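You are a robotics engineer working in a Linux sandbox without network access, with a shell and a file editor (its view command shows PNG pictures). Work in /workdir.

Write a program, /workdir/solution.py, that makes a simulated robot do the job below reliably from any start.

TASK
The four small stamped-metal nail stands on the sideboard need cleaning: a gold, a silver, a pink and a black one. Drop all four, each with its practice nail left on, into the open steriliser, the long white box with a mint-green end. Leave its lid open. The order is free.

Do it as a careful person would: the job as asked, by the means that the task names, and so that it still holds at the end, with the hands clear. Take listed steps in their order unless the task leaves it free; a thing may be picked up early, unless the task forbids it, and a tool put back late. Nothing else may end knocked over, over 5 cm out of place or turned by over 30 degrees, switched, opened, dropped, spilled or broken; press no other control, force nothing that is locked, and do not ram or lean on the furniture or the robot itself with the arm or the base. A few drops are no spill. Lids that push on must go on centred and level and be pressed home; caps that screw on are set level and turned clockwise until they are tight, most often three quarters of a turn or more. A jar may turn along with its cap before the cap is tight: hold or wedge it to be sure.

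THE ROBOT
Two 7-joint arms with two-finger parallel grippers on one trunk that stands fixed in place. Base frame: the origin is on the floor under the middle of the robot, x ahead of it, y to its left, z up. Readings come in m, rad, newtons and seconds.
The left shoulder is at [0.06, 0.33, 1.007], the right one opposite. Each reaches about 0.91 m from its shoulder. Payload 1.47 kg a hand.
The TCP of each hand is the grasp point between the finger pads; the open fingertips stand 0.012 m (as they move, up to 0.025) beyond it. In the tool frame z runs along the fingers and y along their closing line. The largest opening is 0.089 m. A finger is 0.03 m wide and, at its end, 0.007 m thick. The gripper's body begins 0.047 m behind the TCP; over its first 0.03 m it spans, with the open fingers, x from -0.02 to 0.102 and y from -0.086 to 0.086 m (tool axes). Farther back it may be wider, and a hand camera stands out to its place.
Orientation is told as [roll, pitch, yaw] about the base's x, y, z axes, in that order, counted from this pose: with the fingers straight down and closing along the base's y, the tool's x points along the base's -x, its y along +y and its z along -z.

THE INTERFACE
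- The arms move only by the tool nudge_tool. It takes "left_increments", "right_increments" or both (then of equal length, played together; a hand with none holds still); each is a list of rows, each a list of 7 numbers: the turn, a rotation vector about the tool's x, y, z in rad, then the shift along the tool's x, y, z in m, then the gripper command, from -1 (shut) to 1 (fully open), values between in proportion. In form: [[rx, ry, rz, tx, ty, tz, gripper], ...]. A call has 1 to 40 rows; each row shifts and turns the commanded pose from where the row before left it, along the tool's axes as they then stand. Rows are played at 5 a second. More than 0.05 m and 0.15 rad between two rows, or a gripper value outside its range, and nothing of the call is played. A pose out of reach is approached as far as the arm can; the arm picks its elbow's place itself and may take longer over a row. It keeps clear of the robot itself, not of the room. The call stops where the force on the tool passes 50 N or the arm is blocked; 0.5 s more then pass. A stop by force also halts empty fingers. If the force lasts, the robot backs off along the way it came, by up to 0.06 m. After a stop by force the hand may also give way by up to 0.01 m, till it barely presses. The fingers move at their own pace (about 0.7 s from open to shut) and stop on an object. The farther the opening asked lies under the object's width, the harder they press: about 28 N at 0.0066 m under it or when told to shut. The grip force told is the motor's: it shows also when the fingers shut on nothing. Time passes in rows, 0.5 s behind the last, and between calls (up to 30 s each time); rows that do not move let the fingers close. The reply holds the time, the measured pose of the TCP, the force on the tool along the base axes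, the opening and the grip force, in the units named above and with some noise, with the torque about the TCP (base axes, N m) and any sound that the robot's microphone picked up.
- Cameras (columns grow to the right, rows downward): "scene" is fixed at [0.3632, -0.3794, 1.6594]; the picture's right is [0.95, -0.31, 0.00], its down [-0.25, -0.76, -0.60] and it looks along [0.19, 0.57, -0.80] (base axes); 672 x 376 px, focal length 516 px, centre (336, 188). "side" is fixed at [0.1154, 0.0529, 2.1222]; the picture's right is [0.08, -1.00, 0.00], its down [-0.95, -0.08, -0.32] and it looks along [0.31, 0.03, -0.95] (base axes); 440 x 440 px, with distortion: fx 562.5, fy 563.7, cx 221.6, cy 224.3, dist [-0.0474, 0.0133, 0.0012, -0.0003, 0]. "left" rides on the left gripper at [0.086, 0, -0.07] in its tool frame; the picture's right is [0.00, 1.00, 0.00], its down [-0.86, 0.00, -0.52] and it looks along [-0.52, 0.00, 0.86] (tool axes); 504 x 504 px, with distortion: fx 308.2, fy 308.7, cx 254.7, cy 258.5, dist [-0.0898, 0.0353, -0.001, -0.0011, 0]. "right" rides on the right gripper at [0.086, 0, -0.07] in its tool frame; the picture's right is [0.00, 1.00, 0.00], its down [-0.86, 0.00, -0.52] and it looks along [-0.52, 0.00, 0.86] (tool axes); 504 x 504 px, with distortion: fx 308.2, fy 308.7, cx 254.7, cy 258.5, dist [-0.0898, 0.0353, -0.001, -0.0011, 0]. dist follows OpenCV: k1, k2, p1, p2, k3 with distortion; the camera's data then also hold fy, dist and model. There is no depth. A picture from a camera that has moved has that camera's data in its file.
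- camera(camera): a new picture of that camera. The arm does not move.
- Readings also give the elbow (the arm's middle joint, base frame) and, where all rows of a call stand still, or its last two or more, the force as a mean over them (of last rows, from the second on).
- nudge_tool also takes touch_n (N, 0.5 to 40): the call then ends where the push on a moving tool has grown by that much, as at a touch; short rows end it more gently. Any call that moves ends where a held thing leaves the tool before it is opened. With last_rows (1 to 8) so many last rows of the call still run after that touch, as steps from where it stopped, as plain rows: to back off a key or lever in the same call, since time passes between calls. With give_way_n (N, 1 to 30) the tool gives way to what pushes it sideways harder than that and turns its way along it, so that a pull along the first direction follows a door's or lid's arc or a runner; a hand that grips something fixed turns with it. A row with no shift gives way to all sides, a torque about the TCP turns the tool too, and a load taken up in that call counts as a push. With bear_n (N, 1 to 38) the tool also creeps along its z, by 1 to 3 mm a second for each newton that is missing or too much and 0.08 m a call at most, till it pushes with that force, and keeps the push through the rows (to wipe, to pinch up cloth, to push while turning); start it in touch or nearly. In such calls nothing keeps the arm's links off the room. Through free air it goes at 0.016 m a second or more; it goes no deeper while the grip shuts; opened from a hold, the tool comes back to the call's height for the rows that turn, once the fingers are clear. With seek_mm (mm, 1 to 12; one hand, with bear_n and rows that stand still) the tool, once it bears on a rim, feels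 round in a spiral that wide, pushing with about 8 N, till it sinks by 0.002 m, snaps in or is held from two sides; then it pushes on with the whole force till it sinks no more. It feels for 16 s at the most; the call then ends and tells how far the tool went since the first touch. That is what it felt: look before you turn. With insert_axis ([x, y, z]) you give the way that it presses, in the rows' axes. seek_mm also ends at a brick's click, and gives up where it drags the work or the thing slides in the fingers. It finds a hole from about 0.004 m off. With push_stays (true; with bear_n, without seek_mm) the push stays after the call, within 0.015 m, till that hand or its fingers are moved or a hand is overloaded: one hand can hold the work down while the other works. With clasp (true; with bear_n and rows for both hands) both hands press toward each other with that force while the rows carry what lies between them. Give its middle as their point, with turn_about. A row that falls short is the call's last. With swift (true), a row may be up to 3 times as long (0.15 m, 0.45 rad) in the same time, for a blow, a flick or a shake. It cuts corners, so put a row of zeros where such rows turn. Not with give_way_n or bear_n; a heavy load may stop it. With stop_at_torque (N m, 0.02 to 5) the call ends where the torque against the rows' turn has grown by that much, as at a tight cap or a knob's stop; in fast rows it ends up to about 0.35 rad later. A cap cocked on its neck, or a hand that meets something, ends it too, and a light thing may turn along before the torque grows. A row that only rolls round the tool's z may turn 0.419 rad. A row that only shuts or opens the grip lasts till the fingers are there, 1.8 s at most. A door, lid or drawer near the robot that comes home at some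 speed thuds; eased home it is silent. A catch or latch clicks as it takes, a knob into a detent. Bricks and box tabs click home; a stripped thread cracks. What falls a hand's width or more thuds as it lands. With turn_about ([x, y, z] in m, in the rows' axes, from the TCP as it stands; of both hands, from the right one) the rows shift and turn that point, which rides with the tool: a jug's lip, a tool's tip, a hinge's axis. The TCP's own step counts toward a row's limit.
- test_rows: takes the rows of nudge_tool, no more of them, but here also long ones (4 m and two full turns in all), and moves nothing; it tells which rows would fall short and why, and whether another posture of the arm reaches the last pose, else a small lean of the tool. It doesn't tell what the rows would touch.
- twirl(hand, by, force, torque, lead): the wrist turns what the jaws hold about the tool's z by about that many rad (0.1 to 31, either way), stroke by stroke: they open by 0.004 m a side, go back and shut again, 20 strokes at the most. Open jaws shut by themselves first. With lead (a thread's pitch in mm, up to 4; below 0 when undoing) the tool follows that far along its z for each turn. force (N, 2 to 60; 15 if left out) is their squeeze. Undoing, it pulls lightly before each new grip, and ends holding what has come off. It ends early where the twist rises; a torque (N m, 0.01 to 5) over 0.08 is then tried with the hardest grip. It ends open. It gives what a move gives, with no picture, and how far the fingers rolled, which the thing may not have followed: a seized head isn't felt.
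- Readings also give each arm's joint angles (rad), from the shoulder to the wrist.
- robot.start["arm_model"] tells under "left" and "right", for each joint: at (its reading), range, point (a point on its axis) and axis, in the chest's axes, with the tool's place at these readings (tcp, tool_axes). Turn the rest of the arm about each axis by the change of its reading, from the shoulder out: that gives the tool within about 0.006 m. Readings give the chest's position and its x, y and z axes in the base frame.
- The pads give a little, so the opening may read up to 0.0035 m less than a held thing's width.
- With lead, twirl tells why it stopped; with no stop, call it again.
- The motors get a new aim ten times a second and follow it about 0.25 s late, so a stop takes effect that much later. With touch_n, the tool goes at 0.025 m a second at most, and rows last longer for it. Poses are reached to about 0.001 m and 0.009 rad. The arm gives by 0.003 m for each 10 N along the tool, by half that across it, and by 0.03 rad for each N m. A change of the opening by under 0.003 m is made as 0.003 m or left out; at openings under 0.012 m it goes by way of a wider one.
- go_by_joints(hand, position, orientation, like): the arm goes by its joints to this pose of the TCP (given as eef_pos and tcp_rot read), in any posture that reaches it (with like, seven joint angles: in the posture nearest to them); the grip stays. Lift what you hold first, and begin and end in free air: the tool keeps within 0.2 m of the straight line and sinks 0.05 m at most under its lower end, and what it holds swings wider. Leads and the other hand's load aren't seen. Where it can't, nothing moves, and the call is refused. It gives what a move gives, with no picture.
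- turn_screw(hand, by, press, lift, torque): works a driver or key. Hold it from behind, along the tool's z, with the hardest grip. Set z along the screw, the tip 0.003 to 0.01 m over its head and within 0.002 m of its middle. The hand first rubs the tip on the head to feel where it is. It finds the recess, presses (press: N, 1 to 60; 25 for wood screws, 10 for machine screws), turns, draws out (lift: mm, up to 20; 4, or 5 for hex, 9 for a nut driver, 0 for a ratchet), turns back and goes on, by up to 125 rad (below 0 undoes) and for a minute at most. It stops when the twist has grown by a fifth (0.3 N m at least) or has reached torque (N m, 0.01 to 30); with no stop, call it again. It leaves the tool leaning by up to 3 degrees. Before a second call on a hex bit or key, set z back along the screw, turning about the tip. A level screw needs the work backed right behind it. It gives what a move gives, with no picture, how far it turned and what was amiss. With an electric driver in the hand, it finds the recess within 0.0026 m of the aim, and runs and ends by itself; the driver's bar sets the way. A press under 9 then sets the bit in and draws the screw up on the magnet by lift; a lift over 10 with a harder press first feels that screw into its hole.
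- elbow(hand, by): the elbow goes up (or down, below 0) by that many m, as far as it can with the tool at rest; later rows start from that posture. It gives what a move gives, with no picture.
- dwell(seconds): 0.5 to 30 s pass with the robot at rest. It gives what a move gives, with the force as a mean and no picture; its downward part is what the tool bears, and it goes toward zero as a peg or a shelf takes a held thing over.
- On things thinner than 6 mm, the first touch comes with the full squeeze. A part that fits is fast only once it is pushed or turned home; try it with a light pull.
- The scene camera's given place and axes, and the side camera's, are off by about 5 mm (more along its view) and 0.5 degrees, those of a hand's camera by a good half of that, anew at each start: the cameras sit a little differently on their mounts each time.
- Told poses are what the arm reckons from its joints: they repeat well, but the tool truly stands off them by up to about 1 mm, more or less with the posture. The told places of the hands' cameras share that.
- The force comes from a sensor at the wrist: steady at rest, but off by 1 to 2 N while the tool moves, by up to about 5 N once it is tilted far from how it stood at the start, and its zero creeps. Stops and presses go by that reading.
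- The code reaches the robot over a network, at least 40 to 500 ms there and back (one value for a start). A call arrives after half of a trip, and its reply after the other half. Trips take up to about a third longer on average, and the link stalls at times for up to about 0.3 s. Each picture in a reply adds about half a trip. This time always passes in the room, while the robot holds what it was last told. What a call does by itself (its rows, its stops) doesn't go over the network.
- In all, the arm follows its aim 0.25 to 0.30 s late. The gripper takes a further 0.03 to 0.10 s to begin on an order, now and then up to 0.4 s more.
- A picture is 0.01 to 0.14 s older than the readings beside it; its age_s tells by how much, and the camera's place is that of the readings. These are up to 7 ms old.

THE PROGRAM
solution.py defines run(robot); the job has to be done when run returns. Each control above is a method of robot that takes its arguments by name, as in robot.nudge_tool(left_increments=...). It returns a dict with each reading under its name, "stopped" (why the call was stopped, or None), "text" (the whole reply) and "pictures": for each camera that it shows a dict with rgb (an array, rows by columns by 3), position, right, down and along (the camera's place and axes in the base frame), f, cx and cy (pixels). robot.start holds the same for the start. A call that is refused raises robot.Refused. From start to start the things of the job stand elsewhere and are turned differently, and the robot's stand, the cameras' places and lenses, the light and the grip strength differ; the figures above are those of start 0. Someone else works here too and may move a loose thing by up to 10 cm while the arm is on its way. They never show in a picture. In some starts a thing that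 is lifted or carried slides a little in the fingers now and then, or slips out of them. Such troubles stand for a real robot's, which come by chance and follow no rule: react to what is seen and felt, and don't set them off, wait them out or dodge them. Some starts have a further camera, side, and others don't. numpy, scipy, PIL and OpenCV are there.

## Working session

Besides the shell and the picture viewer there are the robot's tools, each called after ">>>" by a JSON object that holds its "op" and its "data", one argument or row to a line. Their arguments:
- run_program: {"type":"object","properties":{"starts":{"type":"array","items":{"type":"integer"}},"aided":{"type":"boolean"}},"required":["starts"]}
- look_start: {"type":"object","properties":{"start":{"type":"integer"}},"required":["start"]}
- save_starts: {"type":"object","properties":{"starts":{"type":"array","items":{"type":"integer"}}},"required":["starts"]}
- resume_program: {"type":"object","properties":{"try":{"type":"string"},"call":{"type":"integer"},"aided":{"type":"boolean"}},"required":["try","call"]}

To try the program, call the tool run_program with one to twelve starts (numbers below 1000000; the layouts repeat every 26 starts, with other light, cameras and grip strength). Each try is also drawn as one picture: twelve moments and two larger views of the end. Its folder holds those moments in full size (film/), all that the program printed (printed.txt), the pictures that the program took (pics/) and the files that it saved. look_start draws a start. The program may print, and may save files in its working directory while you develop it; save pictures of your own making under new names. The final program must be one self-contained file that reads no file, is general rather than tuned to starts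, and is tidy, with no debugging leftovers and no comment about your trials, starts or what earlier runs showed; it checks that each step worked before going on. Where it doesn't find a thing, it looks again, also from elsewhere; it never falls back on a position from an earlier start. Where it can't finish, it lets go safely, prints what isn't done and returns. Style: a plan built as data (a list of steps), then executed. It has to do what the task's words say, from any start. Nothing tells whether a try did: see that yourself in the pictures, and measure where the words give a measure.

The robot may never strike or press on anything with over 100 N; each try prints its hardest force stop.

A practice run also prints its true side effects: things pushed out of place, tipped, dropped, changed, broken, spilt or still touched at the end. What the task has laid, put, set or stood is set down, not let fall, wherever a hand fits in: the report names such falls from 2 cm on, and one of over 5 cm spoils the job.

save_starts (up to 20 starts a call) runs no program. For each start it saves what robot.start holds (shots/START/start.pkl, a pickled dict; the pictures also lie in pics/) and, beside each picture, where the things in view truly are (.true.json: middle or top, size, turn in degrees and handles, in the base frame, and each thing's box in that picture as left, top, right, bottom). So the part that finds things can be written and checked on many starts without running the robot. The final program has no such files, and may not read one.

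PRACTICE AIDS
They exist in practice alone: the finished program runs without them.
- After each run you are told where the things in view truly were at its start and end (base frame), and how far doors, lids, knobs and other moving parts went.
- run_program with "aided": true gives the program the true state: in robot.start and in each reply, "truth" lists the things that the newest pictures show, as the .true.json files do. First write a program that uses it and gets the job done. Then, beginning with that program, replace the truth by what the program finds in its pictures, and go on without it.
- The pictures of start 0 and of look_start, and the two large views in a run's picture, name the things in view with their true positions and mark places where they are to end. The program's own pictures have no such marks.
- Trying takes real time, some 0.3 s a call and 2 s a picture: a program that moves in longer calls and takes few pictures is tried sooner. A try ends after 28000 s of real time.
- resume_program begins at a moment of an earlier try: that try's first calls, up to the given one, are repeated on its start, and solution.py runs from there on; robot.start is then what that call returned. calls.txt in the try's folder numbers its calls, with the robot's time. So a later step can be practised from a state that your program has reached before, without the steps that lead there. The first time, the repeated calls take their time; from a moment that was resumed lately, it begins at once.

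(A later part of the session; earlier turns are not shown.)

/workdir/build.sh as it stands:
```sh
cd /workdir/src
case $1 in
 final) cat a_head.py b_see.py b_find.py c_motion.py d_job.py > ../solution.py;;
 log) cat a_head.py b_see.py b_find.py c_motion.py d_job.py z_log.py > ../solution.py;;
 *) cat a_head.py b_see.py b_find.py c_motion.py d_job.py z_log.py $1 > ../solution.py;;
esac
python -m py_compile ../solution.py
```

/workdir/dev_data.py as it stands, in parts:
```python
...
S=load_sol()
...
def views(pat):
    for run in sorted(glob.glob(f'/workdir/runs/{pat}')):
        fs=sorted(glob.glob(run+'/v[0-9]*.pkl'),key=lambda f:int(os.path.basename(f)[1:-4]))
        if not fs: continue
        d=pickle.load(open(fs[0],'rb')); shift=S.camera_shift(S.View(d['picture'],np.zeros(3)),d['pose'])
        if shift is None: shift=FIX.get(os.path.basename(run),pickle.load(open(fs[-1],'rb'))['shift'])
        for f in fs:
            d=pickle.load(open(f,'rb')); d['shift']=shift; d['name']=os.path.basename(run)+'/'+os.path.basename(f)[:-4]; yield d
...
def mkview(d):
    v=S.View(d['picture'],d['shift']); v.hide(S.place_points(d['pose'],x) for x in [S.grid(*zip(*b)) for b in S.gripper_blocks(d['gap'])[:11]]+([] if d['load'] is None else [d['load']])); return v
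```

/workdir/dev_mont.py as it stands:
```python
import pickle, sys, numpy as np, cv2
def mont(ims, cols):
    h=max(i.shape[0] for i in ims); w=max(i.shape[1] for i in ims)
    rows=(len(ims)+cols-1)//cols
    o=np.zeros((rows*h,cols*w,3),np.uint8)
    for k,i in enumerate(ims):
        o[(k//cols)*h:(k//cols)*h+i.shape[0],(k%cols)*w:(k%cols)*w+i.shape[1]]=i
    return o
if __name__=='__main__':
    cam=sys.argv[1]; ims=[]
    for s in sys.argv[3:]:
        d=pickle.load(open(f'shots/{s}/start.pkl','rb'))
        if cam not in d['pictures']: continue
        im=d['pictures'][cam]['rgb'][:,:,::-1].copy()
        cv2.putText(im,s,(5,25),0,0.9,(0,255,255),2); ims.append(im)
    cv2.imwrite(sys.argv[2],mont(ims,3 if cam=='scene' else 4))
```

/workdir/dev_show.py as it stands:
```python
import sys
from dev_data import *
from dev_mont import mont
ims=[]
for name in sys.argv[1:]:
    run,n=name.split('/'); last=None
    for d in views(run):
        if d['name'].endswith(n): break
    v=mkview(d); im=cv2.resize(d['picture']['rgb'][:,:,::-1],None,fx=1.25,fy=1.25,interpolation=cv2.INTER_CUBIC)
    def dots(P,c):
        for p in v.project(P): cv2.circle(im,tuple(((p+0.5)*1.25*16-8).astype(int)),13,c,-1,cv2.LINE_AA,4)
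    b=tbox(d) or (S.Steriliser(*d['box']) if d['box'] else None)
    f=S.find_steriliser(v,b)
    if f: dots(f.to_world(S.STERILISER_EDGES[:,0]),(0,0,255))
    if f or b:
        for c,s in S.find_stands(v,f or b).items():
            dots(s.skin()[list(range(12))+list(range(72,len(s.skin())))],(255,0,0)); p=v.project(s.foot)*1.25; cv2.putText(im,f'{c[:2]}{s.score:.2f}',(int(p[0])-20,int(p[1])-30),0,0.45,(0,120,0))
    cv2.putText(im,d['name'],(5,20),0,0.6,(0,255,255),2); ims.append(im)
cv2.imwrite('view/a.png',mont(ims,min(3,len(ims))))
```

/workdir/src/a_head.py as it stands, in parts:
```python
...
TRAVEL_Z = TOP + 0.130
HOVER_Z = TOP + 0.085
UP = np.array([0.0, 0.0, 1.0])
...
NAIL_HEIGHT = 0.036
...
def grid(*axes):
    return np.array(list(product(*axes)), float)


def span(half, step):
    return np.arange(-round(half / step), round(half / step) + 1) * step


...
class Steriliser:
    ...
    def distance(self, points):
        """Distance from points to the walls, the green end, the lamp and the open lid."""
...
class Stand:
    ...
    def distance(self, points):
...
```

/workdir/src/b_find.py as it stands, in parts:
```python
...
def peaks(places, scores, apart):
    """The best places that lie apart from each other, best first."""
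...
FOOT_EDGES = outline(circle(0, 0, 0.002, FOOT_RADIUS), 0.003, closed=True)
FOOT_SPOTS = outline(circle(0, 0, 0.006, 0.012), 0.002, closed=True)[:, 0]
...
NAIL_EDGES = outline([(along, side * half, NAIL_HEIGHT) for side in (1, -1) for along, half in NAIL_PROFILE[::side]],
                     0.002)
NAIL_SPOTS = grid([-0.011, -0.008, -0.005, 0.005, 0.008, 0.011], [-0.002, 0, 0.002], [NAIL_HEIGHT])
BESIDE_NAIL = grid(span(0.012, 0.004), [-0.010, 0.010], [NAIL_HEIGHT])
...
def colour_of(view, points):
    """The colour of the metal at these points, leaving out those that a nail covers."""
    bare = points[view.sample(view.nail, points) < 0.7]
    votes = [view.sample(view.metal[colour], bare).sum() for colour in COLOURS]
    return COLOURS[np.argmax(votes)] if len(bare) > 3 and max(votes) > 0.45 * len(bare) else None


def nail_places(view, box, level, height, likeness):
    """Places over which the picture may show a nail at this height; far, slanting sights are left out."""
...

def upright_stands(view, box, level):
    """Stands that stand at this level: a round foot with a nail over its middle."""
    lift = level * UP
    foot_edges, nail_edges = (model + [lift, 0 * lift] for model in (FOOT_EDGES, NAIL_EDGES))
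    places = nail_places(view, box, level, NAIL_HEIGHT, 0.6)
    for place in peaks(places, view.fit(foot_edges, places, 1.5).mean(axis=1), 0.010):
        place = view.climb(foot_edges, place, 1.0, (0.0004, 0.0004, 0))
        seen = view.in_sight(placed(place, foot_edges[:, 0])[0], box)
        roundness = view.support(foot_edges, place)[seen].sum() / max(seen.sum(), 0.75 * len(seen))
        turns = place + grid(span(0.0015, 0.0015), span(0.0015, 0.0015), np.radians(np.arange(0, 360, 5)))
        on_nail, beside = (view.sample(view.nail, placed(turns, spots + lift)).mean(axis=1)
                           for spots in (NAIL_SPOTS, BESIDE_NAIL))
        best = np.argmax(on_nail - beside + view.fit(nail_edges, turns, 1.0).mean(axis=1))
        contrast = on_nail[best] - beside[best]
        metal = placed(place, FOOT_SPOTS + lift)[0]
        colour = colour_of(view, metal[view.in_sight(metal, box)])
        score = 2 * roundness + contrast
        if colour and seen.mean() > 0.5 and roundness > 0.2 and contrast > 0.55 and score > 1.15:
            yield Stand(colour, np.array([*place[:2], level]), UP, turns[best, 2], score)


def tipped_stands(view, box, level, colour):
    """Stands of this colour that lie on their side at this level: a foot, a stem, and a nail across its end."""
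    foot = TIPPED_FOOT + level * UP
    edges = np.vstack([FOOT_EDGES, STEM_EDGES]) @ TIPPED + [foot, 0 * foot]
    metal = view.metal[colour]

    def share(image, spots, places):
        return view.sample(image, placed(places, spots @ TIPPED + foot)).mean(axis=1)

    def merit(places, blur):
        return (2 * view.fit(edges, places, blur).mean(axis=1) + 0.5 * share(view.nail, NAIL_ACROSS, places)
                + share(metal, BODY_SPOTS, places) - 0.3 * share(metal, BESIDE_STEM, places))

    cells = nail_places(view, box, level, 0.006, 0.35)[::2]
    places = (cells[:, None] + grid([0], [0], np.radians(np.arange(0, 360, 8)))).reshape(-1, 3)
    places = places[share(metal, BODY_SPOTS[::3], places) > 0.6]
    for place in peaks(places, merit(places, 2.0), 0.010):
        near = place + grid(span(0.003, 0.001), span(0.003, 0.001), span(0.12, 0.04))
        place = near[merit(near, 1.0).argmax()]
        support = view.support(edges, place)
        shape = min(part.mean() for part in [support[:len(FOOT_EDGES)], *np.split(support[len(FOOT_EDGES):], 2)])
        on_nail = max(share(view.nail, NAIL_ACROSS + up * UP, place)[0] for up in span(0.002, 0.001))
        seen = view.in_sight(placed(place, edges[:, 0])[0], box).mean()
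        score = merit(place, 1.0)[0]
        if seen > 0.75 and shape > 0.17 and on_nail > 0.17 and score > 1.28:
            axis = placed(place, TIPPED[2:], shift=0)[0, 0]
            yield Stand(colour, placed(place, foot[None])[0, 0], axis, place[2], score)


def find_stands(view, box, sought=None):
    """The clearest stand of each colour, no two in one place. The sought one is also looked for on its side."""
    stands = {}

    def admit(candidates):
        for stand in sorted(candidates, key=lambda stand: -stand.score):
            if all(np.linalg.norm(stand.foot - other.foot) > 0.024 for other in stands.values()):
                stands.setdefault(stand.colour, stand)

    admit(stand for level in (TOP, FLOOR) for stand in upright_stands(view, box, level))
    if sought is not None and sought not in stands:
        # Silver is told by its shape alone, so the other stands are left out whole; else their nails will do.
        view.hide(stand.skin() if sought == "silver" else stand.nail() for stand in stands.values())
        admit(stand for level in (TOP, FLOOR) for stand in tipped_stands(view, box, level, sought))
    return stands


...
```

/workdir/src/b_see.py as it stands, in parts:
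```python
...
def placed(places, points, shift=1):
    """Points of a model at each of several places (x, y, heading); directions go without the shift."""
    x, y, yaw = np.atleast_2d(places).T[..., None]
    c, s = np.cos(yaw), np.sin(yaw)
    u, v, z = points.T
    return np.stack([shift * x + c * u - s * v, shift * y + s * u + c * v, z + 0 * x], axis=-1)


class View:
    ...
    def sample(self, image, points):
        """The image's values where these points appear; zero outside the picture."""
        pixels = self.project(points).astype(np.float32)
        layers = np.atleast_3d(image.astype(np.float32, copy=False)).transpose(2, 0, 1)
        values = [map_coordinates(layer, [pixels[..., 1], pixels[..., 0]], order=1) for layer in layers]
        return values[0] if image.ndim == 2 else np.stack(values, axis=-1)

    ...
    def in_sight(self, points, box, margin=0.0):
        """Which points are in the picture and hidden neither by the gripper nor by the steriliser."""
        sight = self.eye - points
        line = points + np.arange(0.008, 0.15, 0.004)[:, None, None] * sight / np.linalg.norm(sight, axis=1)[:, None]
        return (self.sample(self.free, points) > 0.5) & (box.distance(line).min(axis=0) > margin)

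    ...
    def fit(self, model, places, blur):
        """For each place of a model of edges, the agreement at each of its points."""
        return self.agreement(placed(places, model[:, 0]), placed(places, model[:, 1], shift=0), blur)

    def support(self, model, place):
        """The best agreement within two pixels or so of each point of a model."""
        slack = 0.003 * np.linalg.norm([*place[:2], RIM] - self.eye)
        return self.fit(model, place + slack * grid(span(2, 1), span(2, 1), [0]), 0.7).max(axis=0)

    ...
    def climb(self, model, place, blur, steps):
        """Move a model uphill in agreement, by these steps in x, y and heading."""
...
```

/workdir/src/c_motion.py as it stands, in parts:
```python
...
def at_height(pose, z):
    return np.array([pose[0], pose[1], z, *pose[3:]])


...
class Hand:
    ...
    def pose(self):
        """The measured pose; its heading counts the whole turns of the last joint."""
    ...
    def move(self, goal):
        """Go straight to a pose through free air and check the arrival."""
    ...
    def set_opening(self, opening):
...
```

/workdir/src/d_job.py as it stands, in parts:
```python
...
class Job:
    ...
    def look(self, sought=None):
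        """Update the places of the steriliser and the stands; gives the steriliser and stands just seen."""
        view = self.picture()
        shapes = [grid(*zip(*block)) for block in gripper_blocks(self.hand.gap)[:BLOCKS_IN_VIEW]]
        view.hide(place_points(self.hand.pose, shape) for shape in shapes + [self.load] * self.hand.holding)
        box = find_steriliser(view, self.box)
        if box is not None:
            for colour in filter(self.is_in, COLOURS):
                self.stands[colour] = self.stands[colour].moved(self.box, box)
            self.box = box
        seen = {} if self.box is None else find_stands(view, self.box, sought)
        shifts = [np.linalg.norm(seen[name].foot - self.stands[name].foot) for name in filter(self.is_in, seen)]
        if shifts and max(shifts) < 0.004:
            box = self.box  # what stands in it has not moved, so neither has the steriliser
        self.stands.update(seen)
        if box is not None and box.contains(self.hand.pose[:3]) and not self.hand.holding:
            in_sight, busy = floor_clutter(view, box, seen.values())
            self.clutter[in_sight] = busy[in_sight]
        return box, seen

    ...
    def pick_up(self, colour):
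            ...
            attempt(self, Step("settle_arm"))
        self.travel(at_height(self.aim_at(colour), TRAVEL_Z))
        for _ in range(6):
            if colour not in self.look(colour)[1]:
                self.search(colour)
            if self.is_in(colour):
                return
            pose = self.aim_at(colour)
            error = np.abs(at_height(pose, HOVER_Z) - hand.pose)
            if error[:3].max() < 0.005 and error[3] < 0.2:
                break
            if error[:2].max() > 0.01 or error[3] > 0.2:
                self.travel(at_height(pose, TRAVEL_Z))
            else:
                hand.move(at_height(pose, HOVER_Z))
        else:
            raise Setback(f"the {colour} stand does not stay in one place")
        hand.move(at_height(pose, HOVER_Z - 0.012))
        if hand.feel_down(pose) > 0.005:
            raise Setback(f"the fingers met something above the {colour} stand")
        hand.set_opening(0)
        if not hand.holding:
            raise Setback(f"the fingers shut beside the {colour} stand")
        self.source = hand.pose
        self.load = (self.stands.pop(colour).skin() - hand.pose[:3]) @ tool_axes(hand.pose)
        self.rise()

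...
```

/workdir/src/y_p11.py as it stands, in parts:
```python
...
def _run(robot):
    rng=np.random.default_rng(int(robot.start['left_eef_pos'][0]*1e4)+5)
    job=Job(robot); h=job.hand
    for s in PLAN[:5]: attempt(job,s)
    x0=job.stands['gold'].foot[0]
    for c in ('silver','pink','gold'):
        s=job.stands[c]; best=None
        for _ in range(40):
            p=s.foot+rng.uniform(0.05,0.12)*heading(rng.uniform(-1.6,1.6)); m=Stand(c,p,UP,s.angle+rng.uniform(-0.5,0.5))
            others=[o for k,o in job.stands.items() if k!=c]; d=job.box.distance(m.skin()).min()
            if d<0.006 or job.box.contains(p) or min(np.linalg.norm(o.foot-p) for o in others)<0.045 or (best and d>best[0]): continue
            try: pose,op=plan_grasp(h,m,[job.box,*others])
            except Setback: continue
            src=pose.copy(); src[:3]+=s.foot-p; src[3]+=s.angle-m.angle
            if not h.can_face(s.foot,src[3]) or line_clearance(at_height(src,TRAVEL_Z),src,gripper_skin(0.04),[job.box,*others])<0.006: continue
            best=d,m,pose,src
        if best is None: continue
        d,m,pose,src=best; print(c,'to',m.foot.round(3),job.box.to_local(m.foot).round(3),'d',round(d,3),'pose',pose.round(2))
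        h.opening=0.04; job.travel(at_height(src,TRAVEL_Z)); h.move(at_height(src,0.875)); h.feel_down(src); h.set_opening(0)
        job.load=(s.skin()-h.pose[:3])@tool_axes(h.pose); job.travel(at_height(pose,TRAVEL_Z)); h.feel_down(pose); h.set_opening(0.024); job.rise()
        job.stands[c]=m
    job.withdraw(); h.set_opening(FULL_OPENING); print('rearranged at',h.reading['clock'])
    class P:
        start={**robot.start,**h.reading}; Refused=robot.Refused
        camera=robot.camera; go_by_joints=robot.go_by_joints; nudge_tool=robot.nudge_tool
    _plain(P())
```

```bash
cd /workdir && export OMP_NUM_THREADS=1 && awk '/^look 8$/{p=1} /^look 20$/{p=0} p' runs/020_start19/log.txt | sed 's/F\[.*gap/gap/' | cut -c1-170 | sed 's/elb.*//' ; python dev_show.py 020_start19/v09 020_start19/v10 020_start19/v11
```

```text
look 8
   box [   0.6098    0.1528 -128.9794] silver[0.5248 0.174  0.8   ]a320s1.43 clutter 0
139.1 [0.6085, 0.1648, 0.922] [0.002, 0.001, 0.157] gap 0.0112 27.8 j7 -2.679 
143.3 [0.6086, 0.1644, 0.852] [0.002, 0.001, 0.157] gap 0.0112 28.1 j7 -2.67 
144.9 [0.6085, 0.1645, 0.852] [0.002, 0.001, 0.157] gap 0.0211 0.0 j7 -2.67 
146.6 [0.6079, 0.1647, 0.9305] [0.002, 0.0, 0.157] gap 0.0211 0.1 j7 -2.672 
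148.1 [0.6288, 0.176, 0.9293] [0.002, 0.0, 0.18] gap 0.0211 0.1 j7 -2.681 
look 9
   box [   0.6083    0.1503 -128.9794] black[0.6088 0.164  0.812 ]a190s1.90 silver[0.5248 0.1736 0.8   ]a320s1.61 clutter 0
151.6 [0.4006, -0.0516, 0.932] [-0.005, 0.004, 0.903] gap 0.0211 0.1 j7 -1.368 
153.8 [0.4003, -0.0499, 1.1205] [0.005, -0.3, 0.897] gap 0.0211 0.0 j7 -1.243 
154.9 [0.4002, -0.0501, 1.1202] [0.005, -0.3, 0.897] gap 0.0211 0.0 j7 -1.23 
157.3 [0.4007, -0.0504, 0.9297] [-0.005, -0.002, 0.902] gap 0.0243 0.0 j7 -1.347 
161.0 [0.5252, 0.1733, 0.9296] [0.0, 0.003, 2.438] gap 0.0243 0.1 j7 -0.377 
look 10
   box [   0.6078    0.1519 -128.0833] black[0.6112 0.1636 0.812 ]a190s1.98 pink[0.492  0.1428 0.8   ]a335s1.50 clutter 0
look 11
   box [   0.6078    0.1519 -128.0833] black[0.6112 0.1636 0.812 ]a190s1.95 pink[0.492  0.1428 0.8   ]a335s1.51 clutter 0
167.1 [0.401, -0.0511, 0.9297] [0.002, 0.001, 0.901] gap 0.0243 0.1 j7 -1.349 
169.3 [0.3995, -0.0498, 1.1203] [-0.002, -0.299, 0.904] gap 0.0243 0.0 j7 -1.218 
look 12
   box [   0.6073    0.1469 -129.2292] black[0.6072 0.16   0.812 ]a10s1.70 gold[0.486  0.0396 0.8   ]a230s1.70 pink[0.4892 0.14   0.8   ]a160s1.62 silver[0.526  0.1684 0.
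173.2 [0.3992, -0.0491, 0.9295] [0.002, -0.002, 0.902] gap 0.0243 0.0 j7 -1.344 
176.8 [0.5262, 0.169, 0.9295] [0.007, 0.0, 2.532] gap 0.0243 0.0 j7 -0.276 
look 13
   box [   0.6076    0.1521 -128.0833] black[0.6112 0.164  0.812 ]a185s1.91 pink[0.492  0.1432 0.8   ]a340s1.45 clutter 0
look 14
   box [   0.6076    0.1521 -128.0833] black[0.6112 0.164  0.812 ]a185s1.94 pink[0.492  0.1432 0.8   ]a340s1.46 clutter 0
182.6 [0.3998, -0.0509, 0.9291] [0.0, -0.01, 0.904] gap 0.0243 0.2 j7 -1.328 
184.9 [0.4005, -0.0493, 1.1192] [0.002, -0.291, 0.897] gap 0.0243 0.0 j7 -1.225 
look 15
   box [   0.6081    0.1471 -129.3438] black[0.6076 0.16   0.812 ]a10s1.68 gold[0.4864 0.0392 0.8   ]a230s1.66 pink[0.4896 0.1404 0.8   ]a165s1.60 silver[0.5264 0.168  0.
188.0 [0.4012, -0.0482, 0.9302] [-0.002, -0.007, 0.899] gap 0.0243 0.1 j7 -1.34 
191.6 [0.5272, 0.1676, 0.9292] [0.003, 0.002, 2.531] gap 0.0243 0.0 j7 -0.271 
look 16
   box [   0.6129    0.1517 -130.1986] black[0.6112 0.164  0.812 ]a185s1.90 pink[0.4916 0.1428 0.8   ]a340s1.44 clutter 0
look 17
   box [   0.6124    0.1517 -129.9695] black[0.6112 0.1636 0.812 ]a190s1.90 pink[0.4916 0.1428 0.8   ]a340s1.45 clutter 0
197.9 [0.3988, -0.0503, 0.9301] [0.0, -0.004, 0.899] gap 0.0243 0.1 j7 -1.335 
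200.2 [0.4007, -0.0489, 1.1196] [0.004, -0.293, 0.893] gap 0.0243 0.1 j7 -1.225 
look 18
   box [   0.607     0.1466 -129.4377] gold[0.486  0.0392 0.8   ]a230s1.69 black[0.6068 0.16   0.812 ]a10s1.65 pink[0.4892 0.14   0.8   ]a160s1.59 silver[0.5228 0.17   0.
204.2 [0.402, -0.0487, 0.9298] [0.0, -0.002, 0.895] gap 0.0243 0.1 j7 -1.344 
207.9 [0.5223, 0.1703, 0.9304] [0.003, 0.002, 2.529] gap 0.0243 0.0 j7 -0.272 
look 19
   box [   0.61      0.1546 -128.0626] black[0.6112 0.1636 0.812 ]a190s1.93 pink[0.492  0.1432 0.8   ]a335s1.52 clutter 0
```

View /workdir/view/a.png

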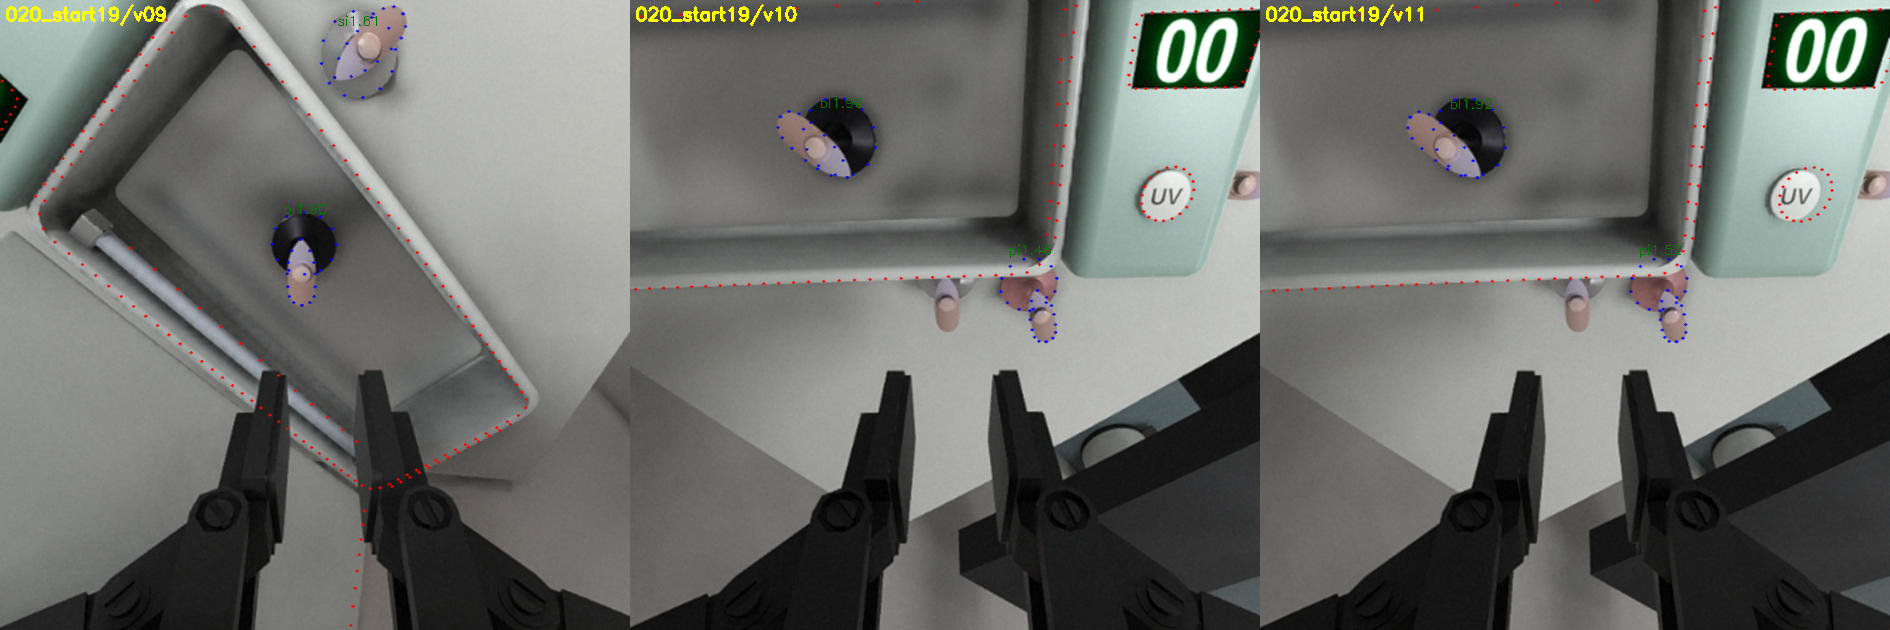

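```bash
cd /workdir && export OMP_NUM_THREADS=1 && python - <<'E'
def sub(p,old,new):
    s=open(p).read(); assert s.count(old)==1,(p,old); open(p,'w').write(s.replace(old,new))
s=open('src/b_find.py').read()
old=s[s.index('def upright_stands'):s.index('def tipped_stands')]
new='''def fit_nail(view, places, level):
    """The place that best lays a nail on one in the picture, and how much that stands out from its sides."""
    lift = level * UP
    on_nail, beside = (view.sample(view.nail, placed(places, spots + lift)).mean(axis=1)
                       for spots in (NAIL_SPOTS, BESIDE_NAIL))
    best = np.argmax(on_nail - beside + view.fit(NAIL_EDGES + [lift, 0 * lift], places, 1.0).mean(axis=1))
    return places[best], on_nail[best] - beside[best]


def upright_stands(view, box, level):
    """Stands that stand at this level: a round foot with a nail over its middle."""
    lift = level * UP
    foot_edges = FOOT_EDGES + [lift, 0 * lift]
    places = nail_places(view, box, level, NAIL_HEIGHT, 0.6)
    for place in peaks(places, view.fit(foot_edges, places, 1.5).mean(axis=1), 0.010):
        place = view.climb(foot_edges, place, 1.0, (0.0004, 0.0004, 0))
        seen = view.in_sight(placed(place, foot_edges[:, 0])[0], box)
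        roundness = view.support(foot_edges, place)[seen].sum() / max(seen.sum(), 0.75 * len(seen))
        turns = place + grid(span(0.0015, 0.0015), span(0.0015, 0.0015), np.radians(np.arange(0, 360, 5)))
        nail, contrast = fit_nail(view, turns, level)
        metal = placed(place, FOOT_SPOTS + lift)[0]
        colour = colour_of(view, metal[view.in_sight(metal, box)])
        score = 2 * roundness + contrast
        if colour and seen.mean() > 0.5 and roundness > 0.2 and contrast > 0.55 and score > 1.15:
            yield Stand(colour, np.array([*place[:2], level]), UP, nail[2], score)


def screened_stands(view, box, known):
    """A known stand whose foot the steriliser hides from here, if its nail shows where it should."""
    if known is not None and known.upright and view.in_sight(known.foot + FOOT_EDGES[:, 0], box).mean() < 0.8:
        near = [*known.foot[:2], known.angle] + grid(span(0.008, 0.001), span(0.008, 0.001), span(0.3, 0.1))
        nail, contrast = fit_nail(view, near, known.foot[2])
        if contrast > 0.45:
            yield Stand(known.colour, np.array([*nail[:2], known.foot[2]]), UP, nail[2], contrast)


'''
sub('src/b_find.py',old,new)
sub('src/b_find.py','''def find_stands(view, box, sought=None):
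    """The clearest stand of each colour, no two in one place. The sought one is also looked for on its side."""
''','''def find_stands(view, box, sought=None, known=None):
    """The clearest stand of each colour, no two in one place.

    The sought colour is also looked for by its nail alone, if its place is known, and on its side.
    """
''')
sub('src/b_find.py','''    if sought is not None and sought not in stands:
''','''    admit(screened_stands(view, box, known))
    if sought is not None and sought not in stands:
''')
sub('src/d_job.py','find_stands(view, self.box, sought)','find_stands(view, self.box, sought, self.stands.get(sought))')
E
python - <<'E'
from dev_data import *
import itertools
rng=np.random.default_rng(0)
for d in itertools.islice(views('020_start19'),9,260,7):
    if d['box'] is None or d['load'] is not None: continue
    b=S.Steriliser(*d['box']); v=mkview(d); up=S.find_stands(v,b)
    for t in d['truth']:
        c=t['name'].split()[0]
        if t['name'].endswith('stand') and c not in up:
            k=S.Stand(c,np.array([*(t['centre'][:2]+rng.uniform(-0.004,0.004,2)),t['centre'][2]-0.018]),S.UP,np.radians(t['yaw']))
            r=list(S.screened_stands(v,b,k))
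            print(d['name'],c,d['pose'][2].round(2),'foot',v.in_sight(k.foot+S.FOOT_EDGES[:,0],b).mean().round(2),'nail',v.in_sight(k.nail(),b).mean().round(2),[(((s.foot[:2]-t['centre'][:2])*1000).round(1),round(np.degrees(s.angle)-t['yaw']),round(s.score,2)) for s in r])
E
grep -n "10[0-4]\.. s" runs/020_start19/calls.txt
```

```text
020_start19/v10 gold 0.93 foot 0.0 nail 0.06 []
020_start19/v10 silver 0.93 foot 0.48 nail 0.88 [(array([ 1.3, -1.9]), 0, np.float32(0.93))]
020_start19/v17 gold 0.93 foot 0.0 nail 0.38 [(array([ 2.5, -1.7]), 0, np.float32(0.47))]
020_start19/v17 silver 0.93 foot 0.48 nail 0.88 [(array([ 0.9, -2.2]), 0, np.float32(0.91))]
020_start19/v31 gold 0.93 foot 0.0 nail 0.0 []
020_start19/v31 pink 0.93 foot 0.24 nail 0.0 []
020_start19/v45 silver 1.12 foot 0.97 nail 1.0 []
020_start19/v52 gold 0.93 foot 0.0 nail 0.19 []
020_start19/v52 silver 0.93 foot 0.36 nail 0.75 [(array([ 0.9, -1.7]), 0, np.float32(0.92))]
020_start19/v59 gold 0.93 foot 0.0 nail 0.06 [(array([ 3.4, -0.6]), -11, np.float32(0.46))]
020_start19/v59 silver 0.93 foot 0.48 nail 1.0 [(array([ 1.2, -2. ]), 0, np.float32(0.92))]
020_start19/v66 gold 0.93 foot 0.0 nail 0.5 [(array([ 2.4, -1.8]), -6, np.float32(0.46))]
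020_start19/v66 silver 0.93 foot 0.45 nail 0.88 [(array([ 1.9, -1.9]), 0, np.float32(0.92))]
020_start19/v73 gold 0.93 foot 0.0 nail 0.25 []
020_start19/v73 silver 0.93 foot 0.42 nail 0.88 [(array([ 0.5, -1.8]), 0, np.float32(0.91))]
020_start19/v80 gold 0.93 foot 0.0 nail 0.19 []
020_start19/v80 silver 0.93 foot 0.52 nail 1.0 [(array([ 1.1, -2.2]), 0, np.float32(0.93))]
020_start19/v94 gold 0.93 foot 0.0 nail 0.06 [(array([ 3.2, -0.5]), -6, np.float32(0.47))]
020_start19/v94 silver 0.93 foot 0.52 nail 1.0 [(array([ 0.9, -1.9]), 0, np.float32(0.92))]
020_start19/v101 gold 0.93 foot 0.0 nail 0.19 []
020_start19/v101 silver 0.93 foot 0.42 nail 0.88 [(array([ 1.6, -2.4]), 0, np.float32(0.94))]
020_start19/v115 silver 1.12 foot 1.0 nail 1.0 []
020_start19/v122 silver 1.12 foot 1.0 nail 1.0 []
020_start19/v129 gold 0.93 foot 0.42 nail 0.75 [(array([ 1.8, -2. ]), 0, np.float32(0.73))]
020_start19/v129 silver 0.93 foot 0.58 nail 1.0 [(array([ 1.7, -2.3]), 0, np.float32(0.71))]
020_start19/v136 gold 0.88 foot 0.18 nail 0.56 [(array([-0.7, -4.1]), -6, np.float32(0.45))]
020_start19/v136 silver 0.88 foot 0.0 nail 0.62 []
020_start19/v136 black 0.88 foot 0.91 nail 0.25 []
020_start19/v136 pink 0.88 foot 0.36 nail 1.0 []
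020_start19/v143 gold 0.93 foot 0.52 nail 1.0 [(array([ 2.8, -0.6]), -6, np.float32(0.81))]
020_start19/v143 silver 0.93 foot 0.48 nail 0.88 [(array([-0.8, -1.4]), -6, np.float32(0.7))]
020_start19/v150 gold 0.88 foot 0.0 nail 0.38 [(array([ 0.7, -3.4]), 0, np.float32(0.5))]
020_start19/v150 silver 0.88 foot 0.24 nail 0.81 [(array([ 0.4, -1.6]), 0, np.float32(0.52))]
020_start19/v150 black 0.88 foot 0.94 nail 0.25 []
020_start19/v150 pink 0.88 foot 0.3 nail 0.88 [(array([ 1.9, -2.2]), 0, np.float32(0.56))]
020_start19/v157 gold 0.93 foot 0.18 nail 0.5 [(array([ 1. , -2.6]), 0, np.float32(0.81))]
020_start19/v157 silver 0.93 foot 0.55 nail 1.0 [(array([ 1.5, -2.4]), 0, np.float32(0.84))]
020_start19/v164 gold 0.88 foot 0.0 nail 0.38 [(array([-2. , -4.6]), -11, np.float32(0.52))]
020_start19/v164 silver 0.88 foot 0.24 nail 0.75 [(array([-1., -0.]), 11, np.float32(0.58))]
020_start19/v164 black 0.88 foot 0.82 nail 0.19 []
020_start19/v164 pink 0.88 foot 0.24 nail 0.94 [(array([ 2.1, -2. ]), 0, np.float32(0.57))]
020_start19/v171 gold 0.93 foot 0.39 nail 0.62 [(array([ 2.2, -1.7]), 0, np.float32(0.74))]
020_start19/v171 silver 0.93 foot 0.55 nail 1.0 [(array([ 1.3, -2.1]), 0, np.float32(0.71))]
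020_start19/v178 gold 0.89 foot 0.0 nail 0.44 [(array([ 0.7, -3.5]), 0, np.float32(0.48))]
020_start19/v178 silver 0.89 foot 0.27 nail 0.88 [(array([-1.1, -0.2]), 6, np.float32(0.57))]
020_start19/v178 black 0.89 foot 0.76 nail 0.12 []
020_start19/v178 pink 0.89 foot 0.42 nail 1.0 [(array([ 2.1, -2.1]), 0, np.float32(0.56))]
020_start19/v192 gold 0.93 foot 0.7 nail 0.25 [(array([-3.2, -1.3]), 0, np.float32(0.46))]
020_start19/v192 pink 0.93 foot 0.0 nail 0.0 []
020_start19/v199 gold 0.93 foot 0.52 nail 0.0 []
020_start19/v199 silver 0.93 foot 0.42 nail 0.88 [(array([ 0.8, -2.1]), 0, np.float32(0.92))]
020_start19/v206 gold 0.93 foot 0.58 nail 0.0 []
020_start19/v206 silver 0.93 foot 0.42 nail 0.88 [(array([ 1.1, -1.7]), 0, np.float32(0.89))]
020_start19/v213 pink 0.93 foot 0.09 nail 0.0 []
020_start19/v220 gold 1.12 foot 1.0 nail 1.0 []
020_start19/v227 gold 0.93 foot 0.73 nail 0.12 []
020_start19/v227 silver 0.93 foot 0.36 nail 0.75 [(array([ 0.8, -1.9]), 0, np.float32(0.9))]
020_start19/v234 gold 0.93 foot 0.64 nail 0.0 []
020_start19/v234 silver 0.93 foot 0.36 nail 0.75 [(array([ 1.4, -1.5]), 0, np.float32(0.91))]
020_start19/v241 gold 0.93 foot 0.58 nail 0.0 []
020_start19/v241 silver 0.93 foot 0.48 nail 0.88 [(array([ 0.8, -1.6]), 0, np.float32(0.9))]
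020_start19/v248 pink 0.93 foot 0.24 nail 0.0 []
020_start19/v255 gold 1.12 foot 1.0 nail 1.0 []
020_start19/v255 silver 1.12 foot 1.0 nail 1.0 []
41:41 101.0 s nudge_tool
42:42 102.4 s nudge_tool
43:43 104.3 s nudge_tool
540:540 1101.2 s nudge_tool
541:541 1104.8 s nudge_tool
542:542 1104.9 s camera
```

```bash
cd /workdir && python - <<'E'
def sub(p,old,new):
    s=open(p).read(); assert s.count(old)==1,(p,old); open(p,'w').write(s.replace(old,new))
sub('src/d_job.py','''            error = np.abs(at_height(pose, HOVER_Z) - hand.pose)
''','''            # Beside the steriliser the last look is taken from higher up, to see over its wall.
            hover = at_height(pose, TRAVEL_Z if self.box.distance(pose[:3]) < 0.06 else HOVER_Z)
            error = np.abs(hover - hand.pose)
''')
sub('src/d_job.py','''                hand.move(at_height(pose, HOVER_Z))
''','''                hand.move(hover)
''')
sub('src/d_job.py','''        hand.move(at_height(pose, HOVER_Z - 0.012))
''','''        hand.move(at_height(pose, hover[2] - 0.012))
''')
sub('src/y_p11.py','h.set_opening(0.024)','h.set_opening(h.gap+0.012)')
E
sh build.sh log && echo ok
```

```text
ok
```

>>> {"op": "resume_program", "data": {
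  "try": "020_start19",
  "call": 41,
  "aided": true
}}

```text
start 19: the program ran to its end; ended at 281 s after 91 calls; force stops 0; side effects: none; picture: runs/021_start19/film.png
truly, at the start (base frame, m): gold nail stand middle [0.44, 0.02, 0.818], turned -90.0 degrees; tool steriliser middle [0.61, 0.154, 0.834], turned -129.0 degrees; silver nail stand middle [0.44, 0.21, 0.818], turned -90.0 degrees; black nail stand middle [0.44, 0.3, 0.818], turned -90.0 degrees; pink nail stand middle [0.43, 0.12, 0.818], turned 0.0 degrees; practice nail middle [0.44, 0.02, 0.836], turned -90.0 degrees; disinfectant spray trigger middle [0.5, -0.269, 0.98], turned to -0.0 degrees (shut 0.0, open 20.0); steriliser start button middle [0.524, 0.082, 0.868], slid to -0.0 (shut 0.0, open 0.002); practice nail middle [0.43, 0.12, 0.836], turned 0.0 degrees; practice nail middle [0.44, 0.3, 0.836], turned -90.0 degrees; practice nail middle [0.44, 0.21, 0.836], turned -90.0 degrees; plum polish bottle middle [0.65, 0.36, 1.334], turned -104.0 degrees; ash polish bottle middle [0.65, -0.048, 1.334], turned -86.0 degrees; disinfectant spray middle [0.5, -0.3, 0.912], turned -90.0 degrees; coral polish bottle middle [0.658, 0.292, 1.334], turned -95.0 degrees; sand polish bottle middle [0.658, -0.116, 1.334], turned -77.0 degrees
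truly, at the end (base frame, m): gold nail stand middle [0.638, 0.199, 0.83], turned -162.0 degrees; tool steriliser middle [0.61, 0.154, 0.834], turned -129.0 degrees; silver nail stand middle [0.665, 0.232, 0.83], turned -162.0 degrees; black nail stand middle [0.611, 0.163, 0.83], turned -171.0 degrees; pink nail stand middle [0.58, 0.129, 0.83], turned -162.0 degrees; disinfectant spray trigger middle [0.5, -0.269, 0.98], turned to -0.0 degrees (shut 0.0, open 20.0); steriliser start button middle [0.524, 0.082, 0.868], slid to -0.0 (shut 0.0, open 0.002); ash polish bottle middle [0.65, -0.048, 1.334], turned -86.0 degrees; sand polish bottle middle [0.658, -0.116, 1.334], turned -77.0 degrees; cocoa polish bottle middle [0.666, 0.02, 1.334], turned -95.0 degrees; ash brush cap middle [0.65, -0.048, 1.349], turned -86.0 degrees; lemon polish bottle middle [0.658, 0.088, 1.334], turned -104.0 degrees; disinfectant spray middle [0.5, -0.3, 0.912], turned -90.0 degrees; sand brush cap middle [0.658, -0.116, 1.349], turned -77.0 degrees; cocoa brush cap middle [0.666, 0.02, 1.349], turned -95.0 degrees; practice nail middle [0.58, 0.129, 0.848], turned -162.0 degrees
truly, parts that move: disinfectant spray trigger turns from 0 (shut) to 20 (open) degrees: -0 at the start, -0 to -0 on the way, -0 at the end; steriliser start button slides from 0 (shut) to 2 (open) mm: -0 at the start, -0 to -0 on the way, -0 at the end; steriliser lid turns from 0 (shut) to 105 (open) degrees: 105 at the start, 105 to 105 on the way, 105 at the end; left sideboard door turns from 0 (shut) to 108 (open) degrees: 0 at the start, 0 to 0 on the way, 0 at the end; top sideboard drawer slides from 0 (shut) to 308 (open) mm: 0 at the start, 0 to 0 on the way, 0 at the end
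All four stands are in the steriliser, with their nails on.
max elbow y 0.3331 cpu 16.0
```

```bash
cd /workdir && sh build.sh y_p11.py && echo ok
```

```text
ok
```

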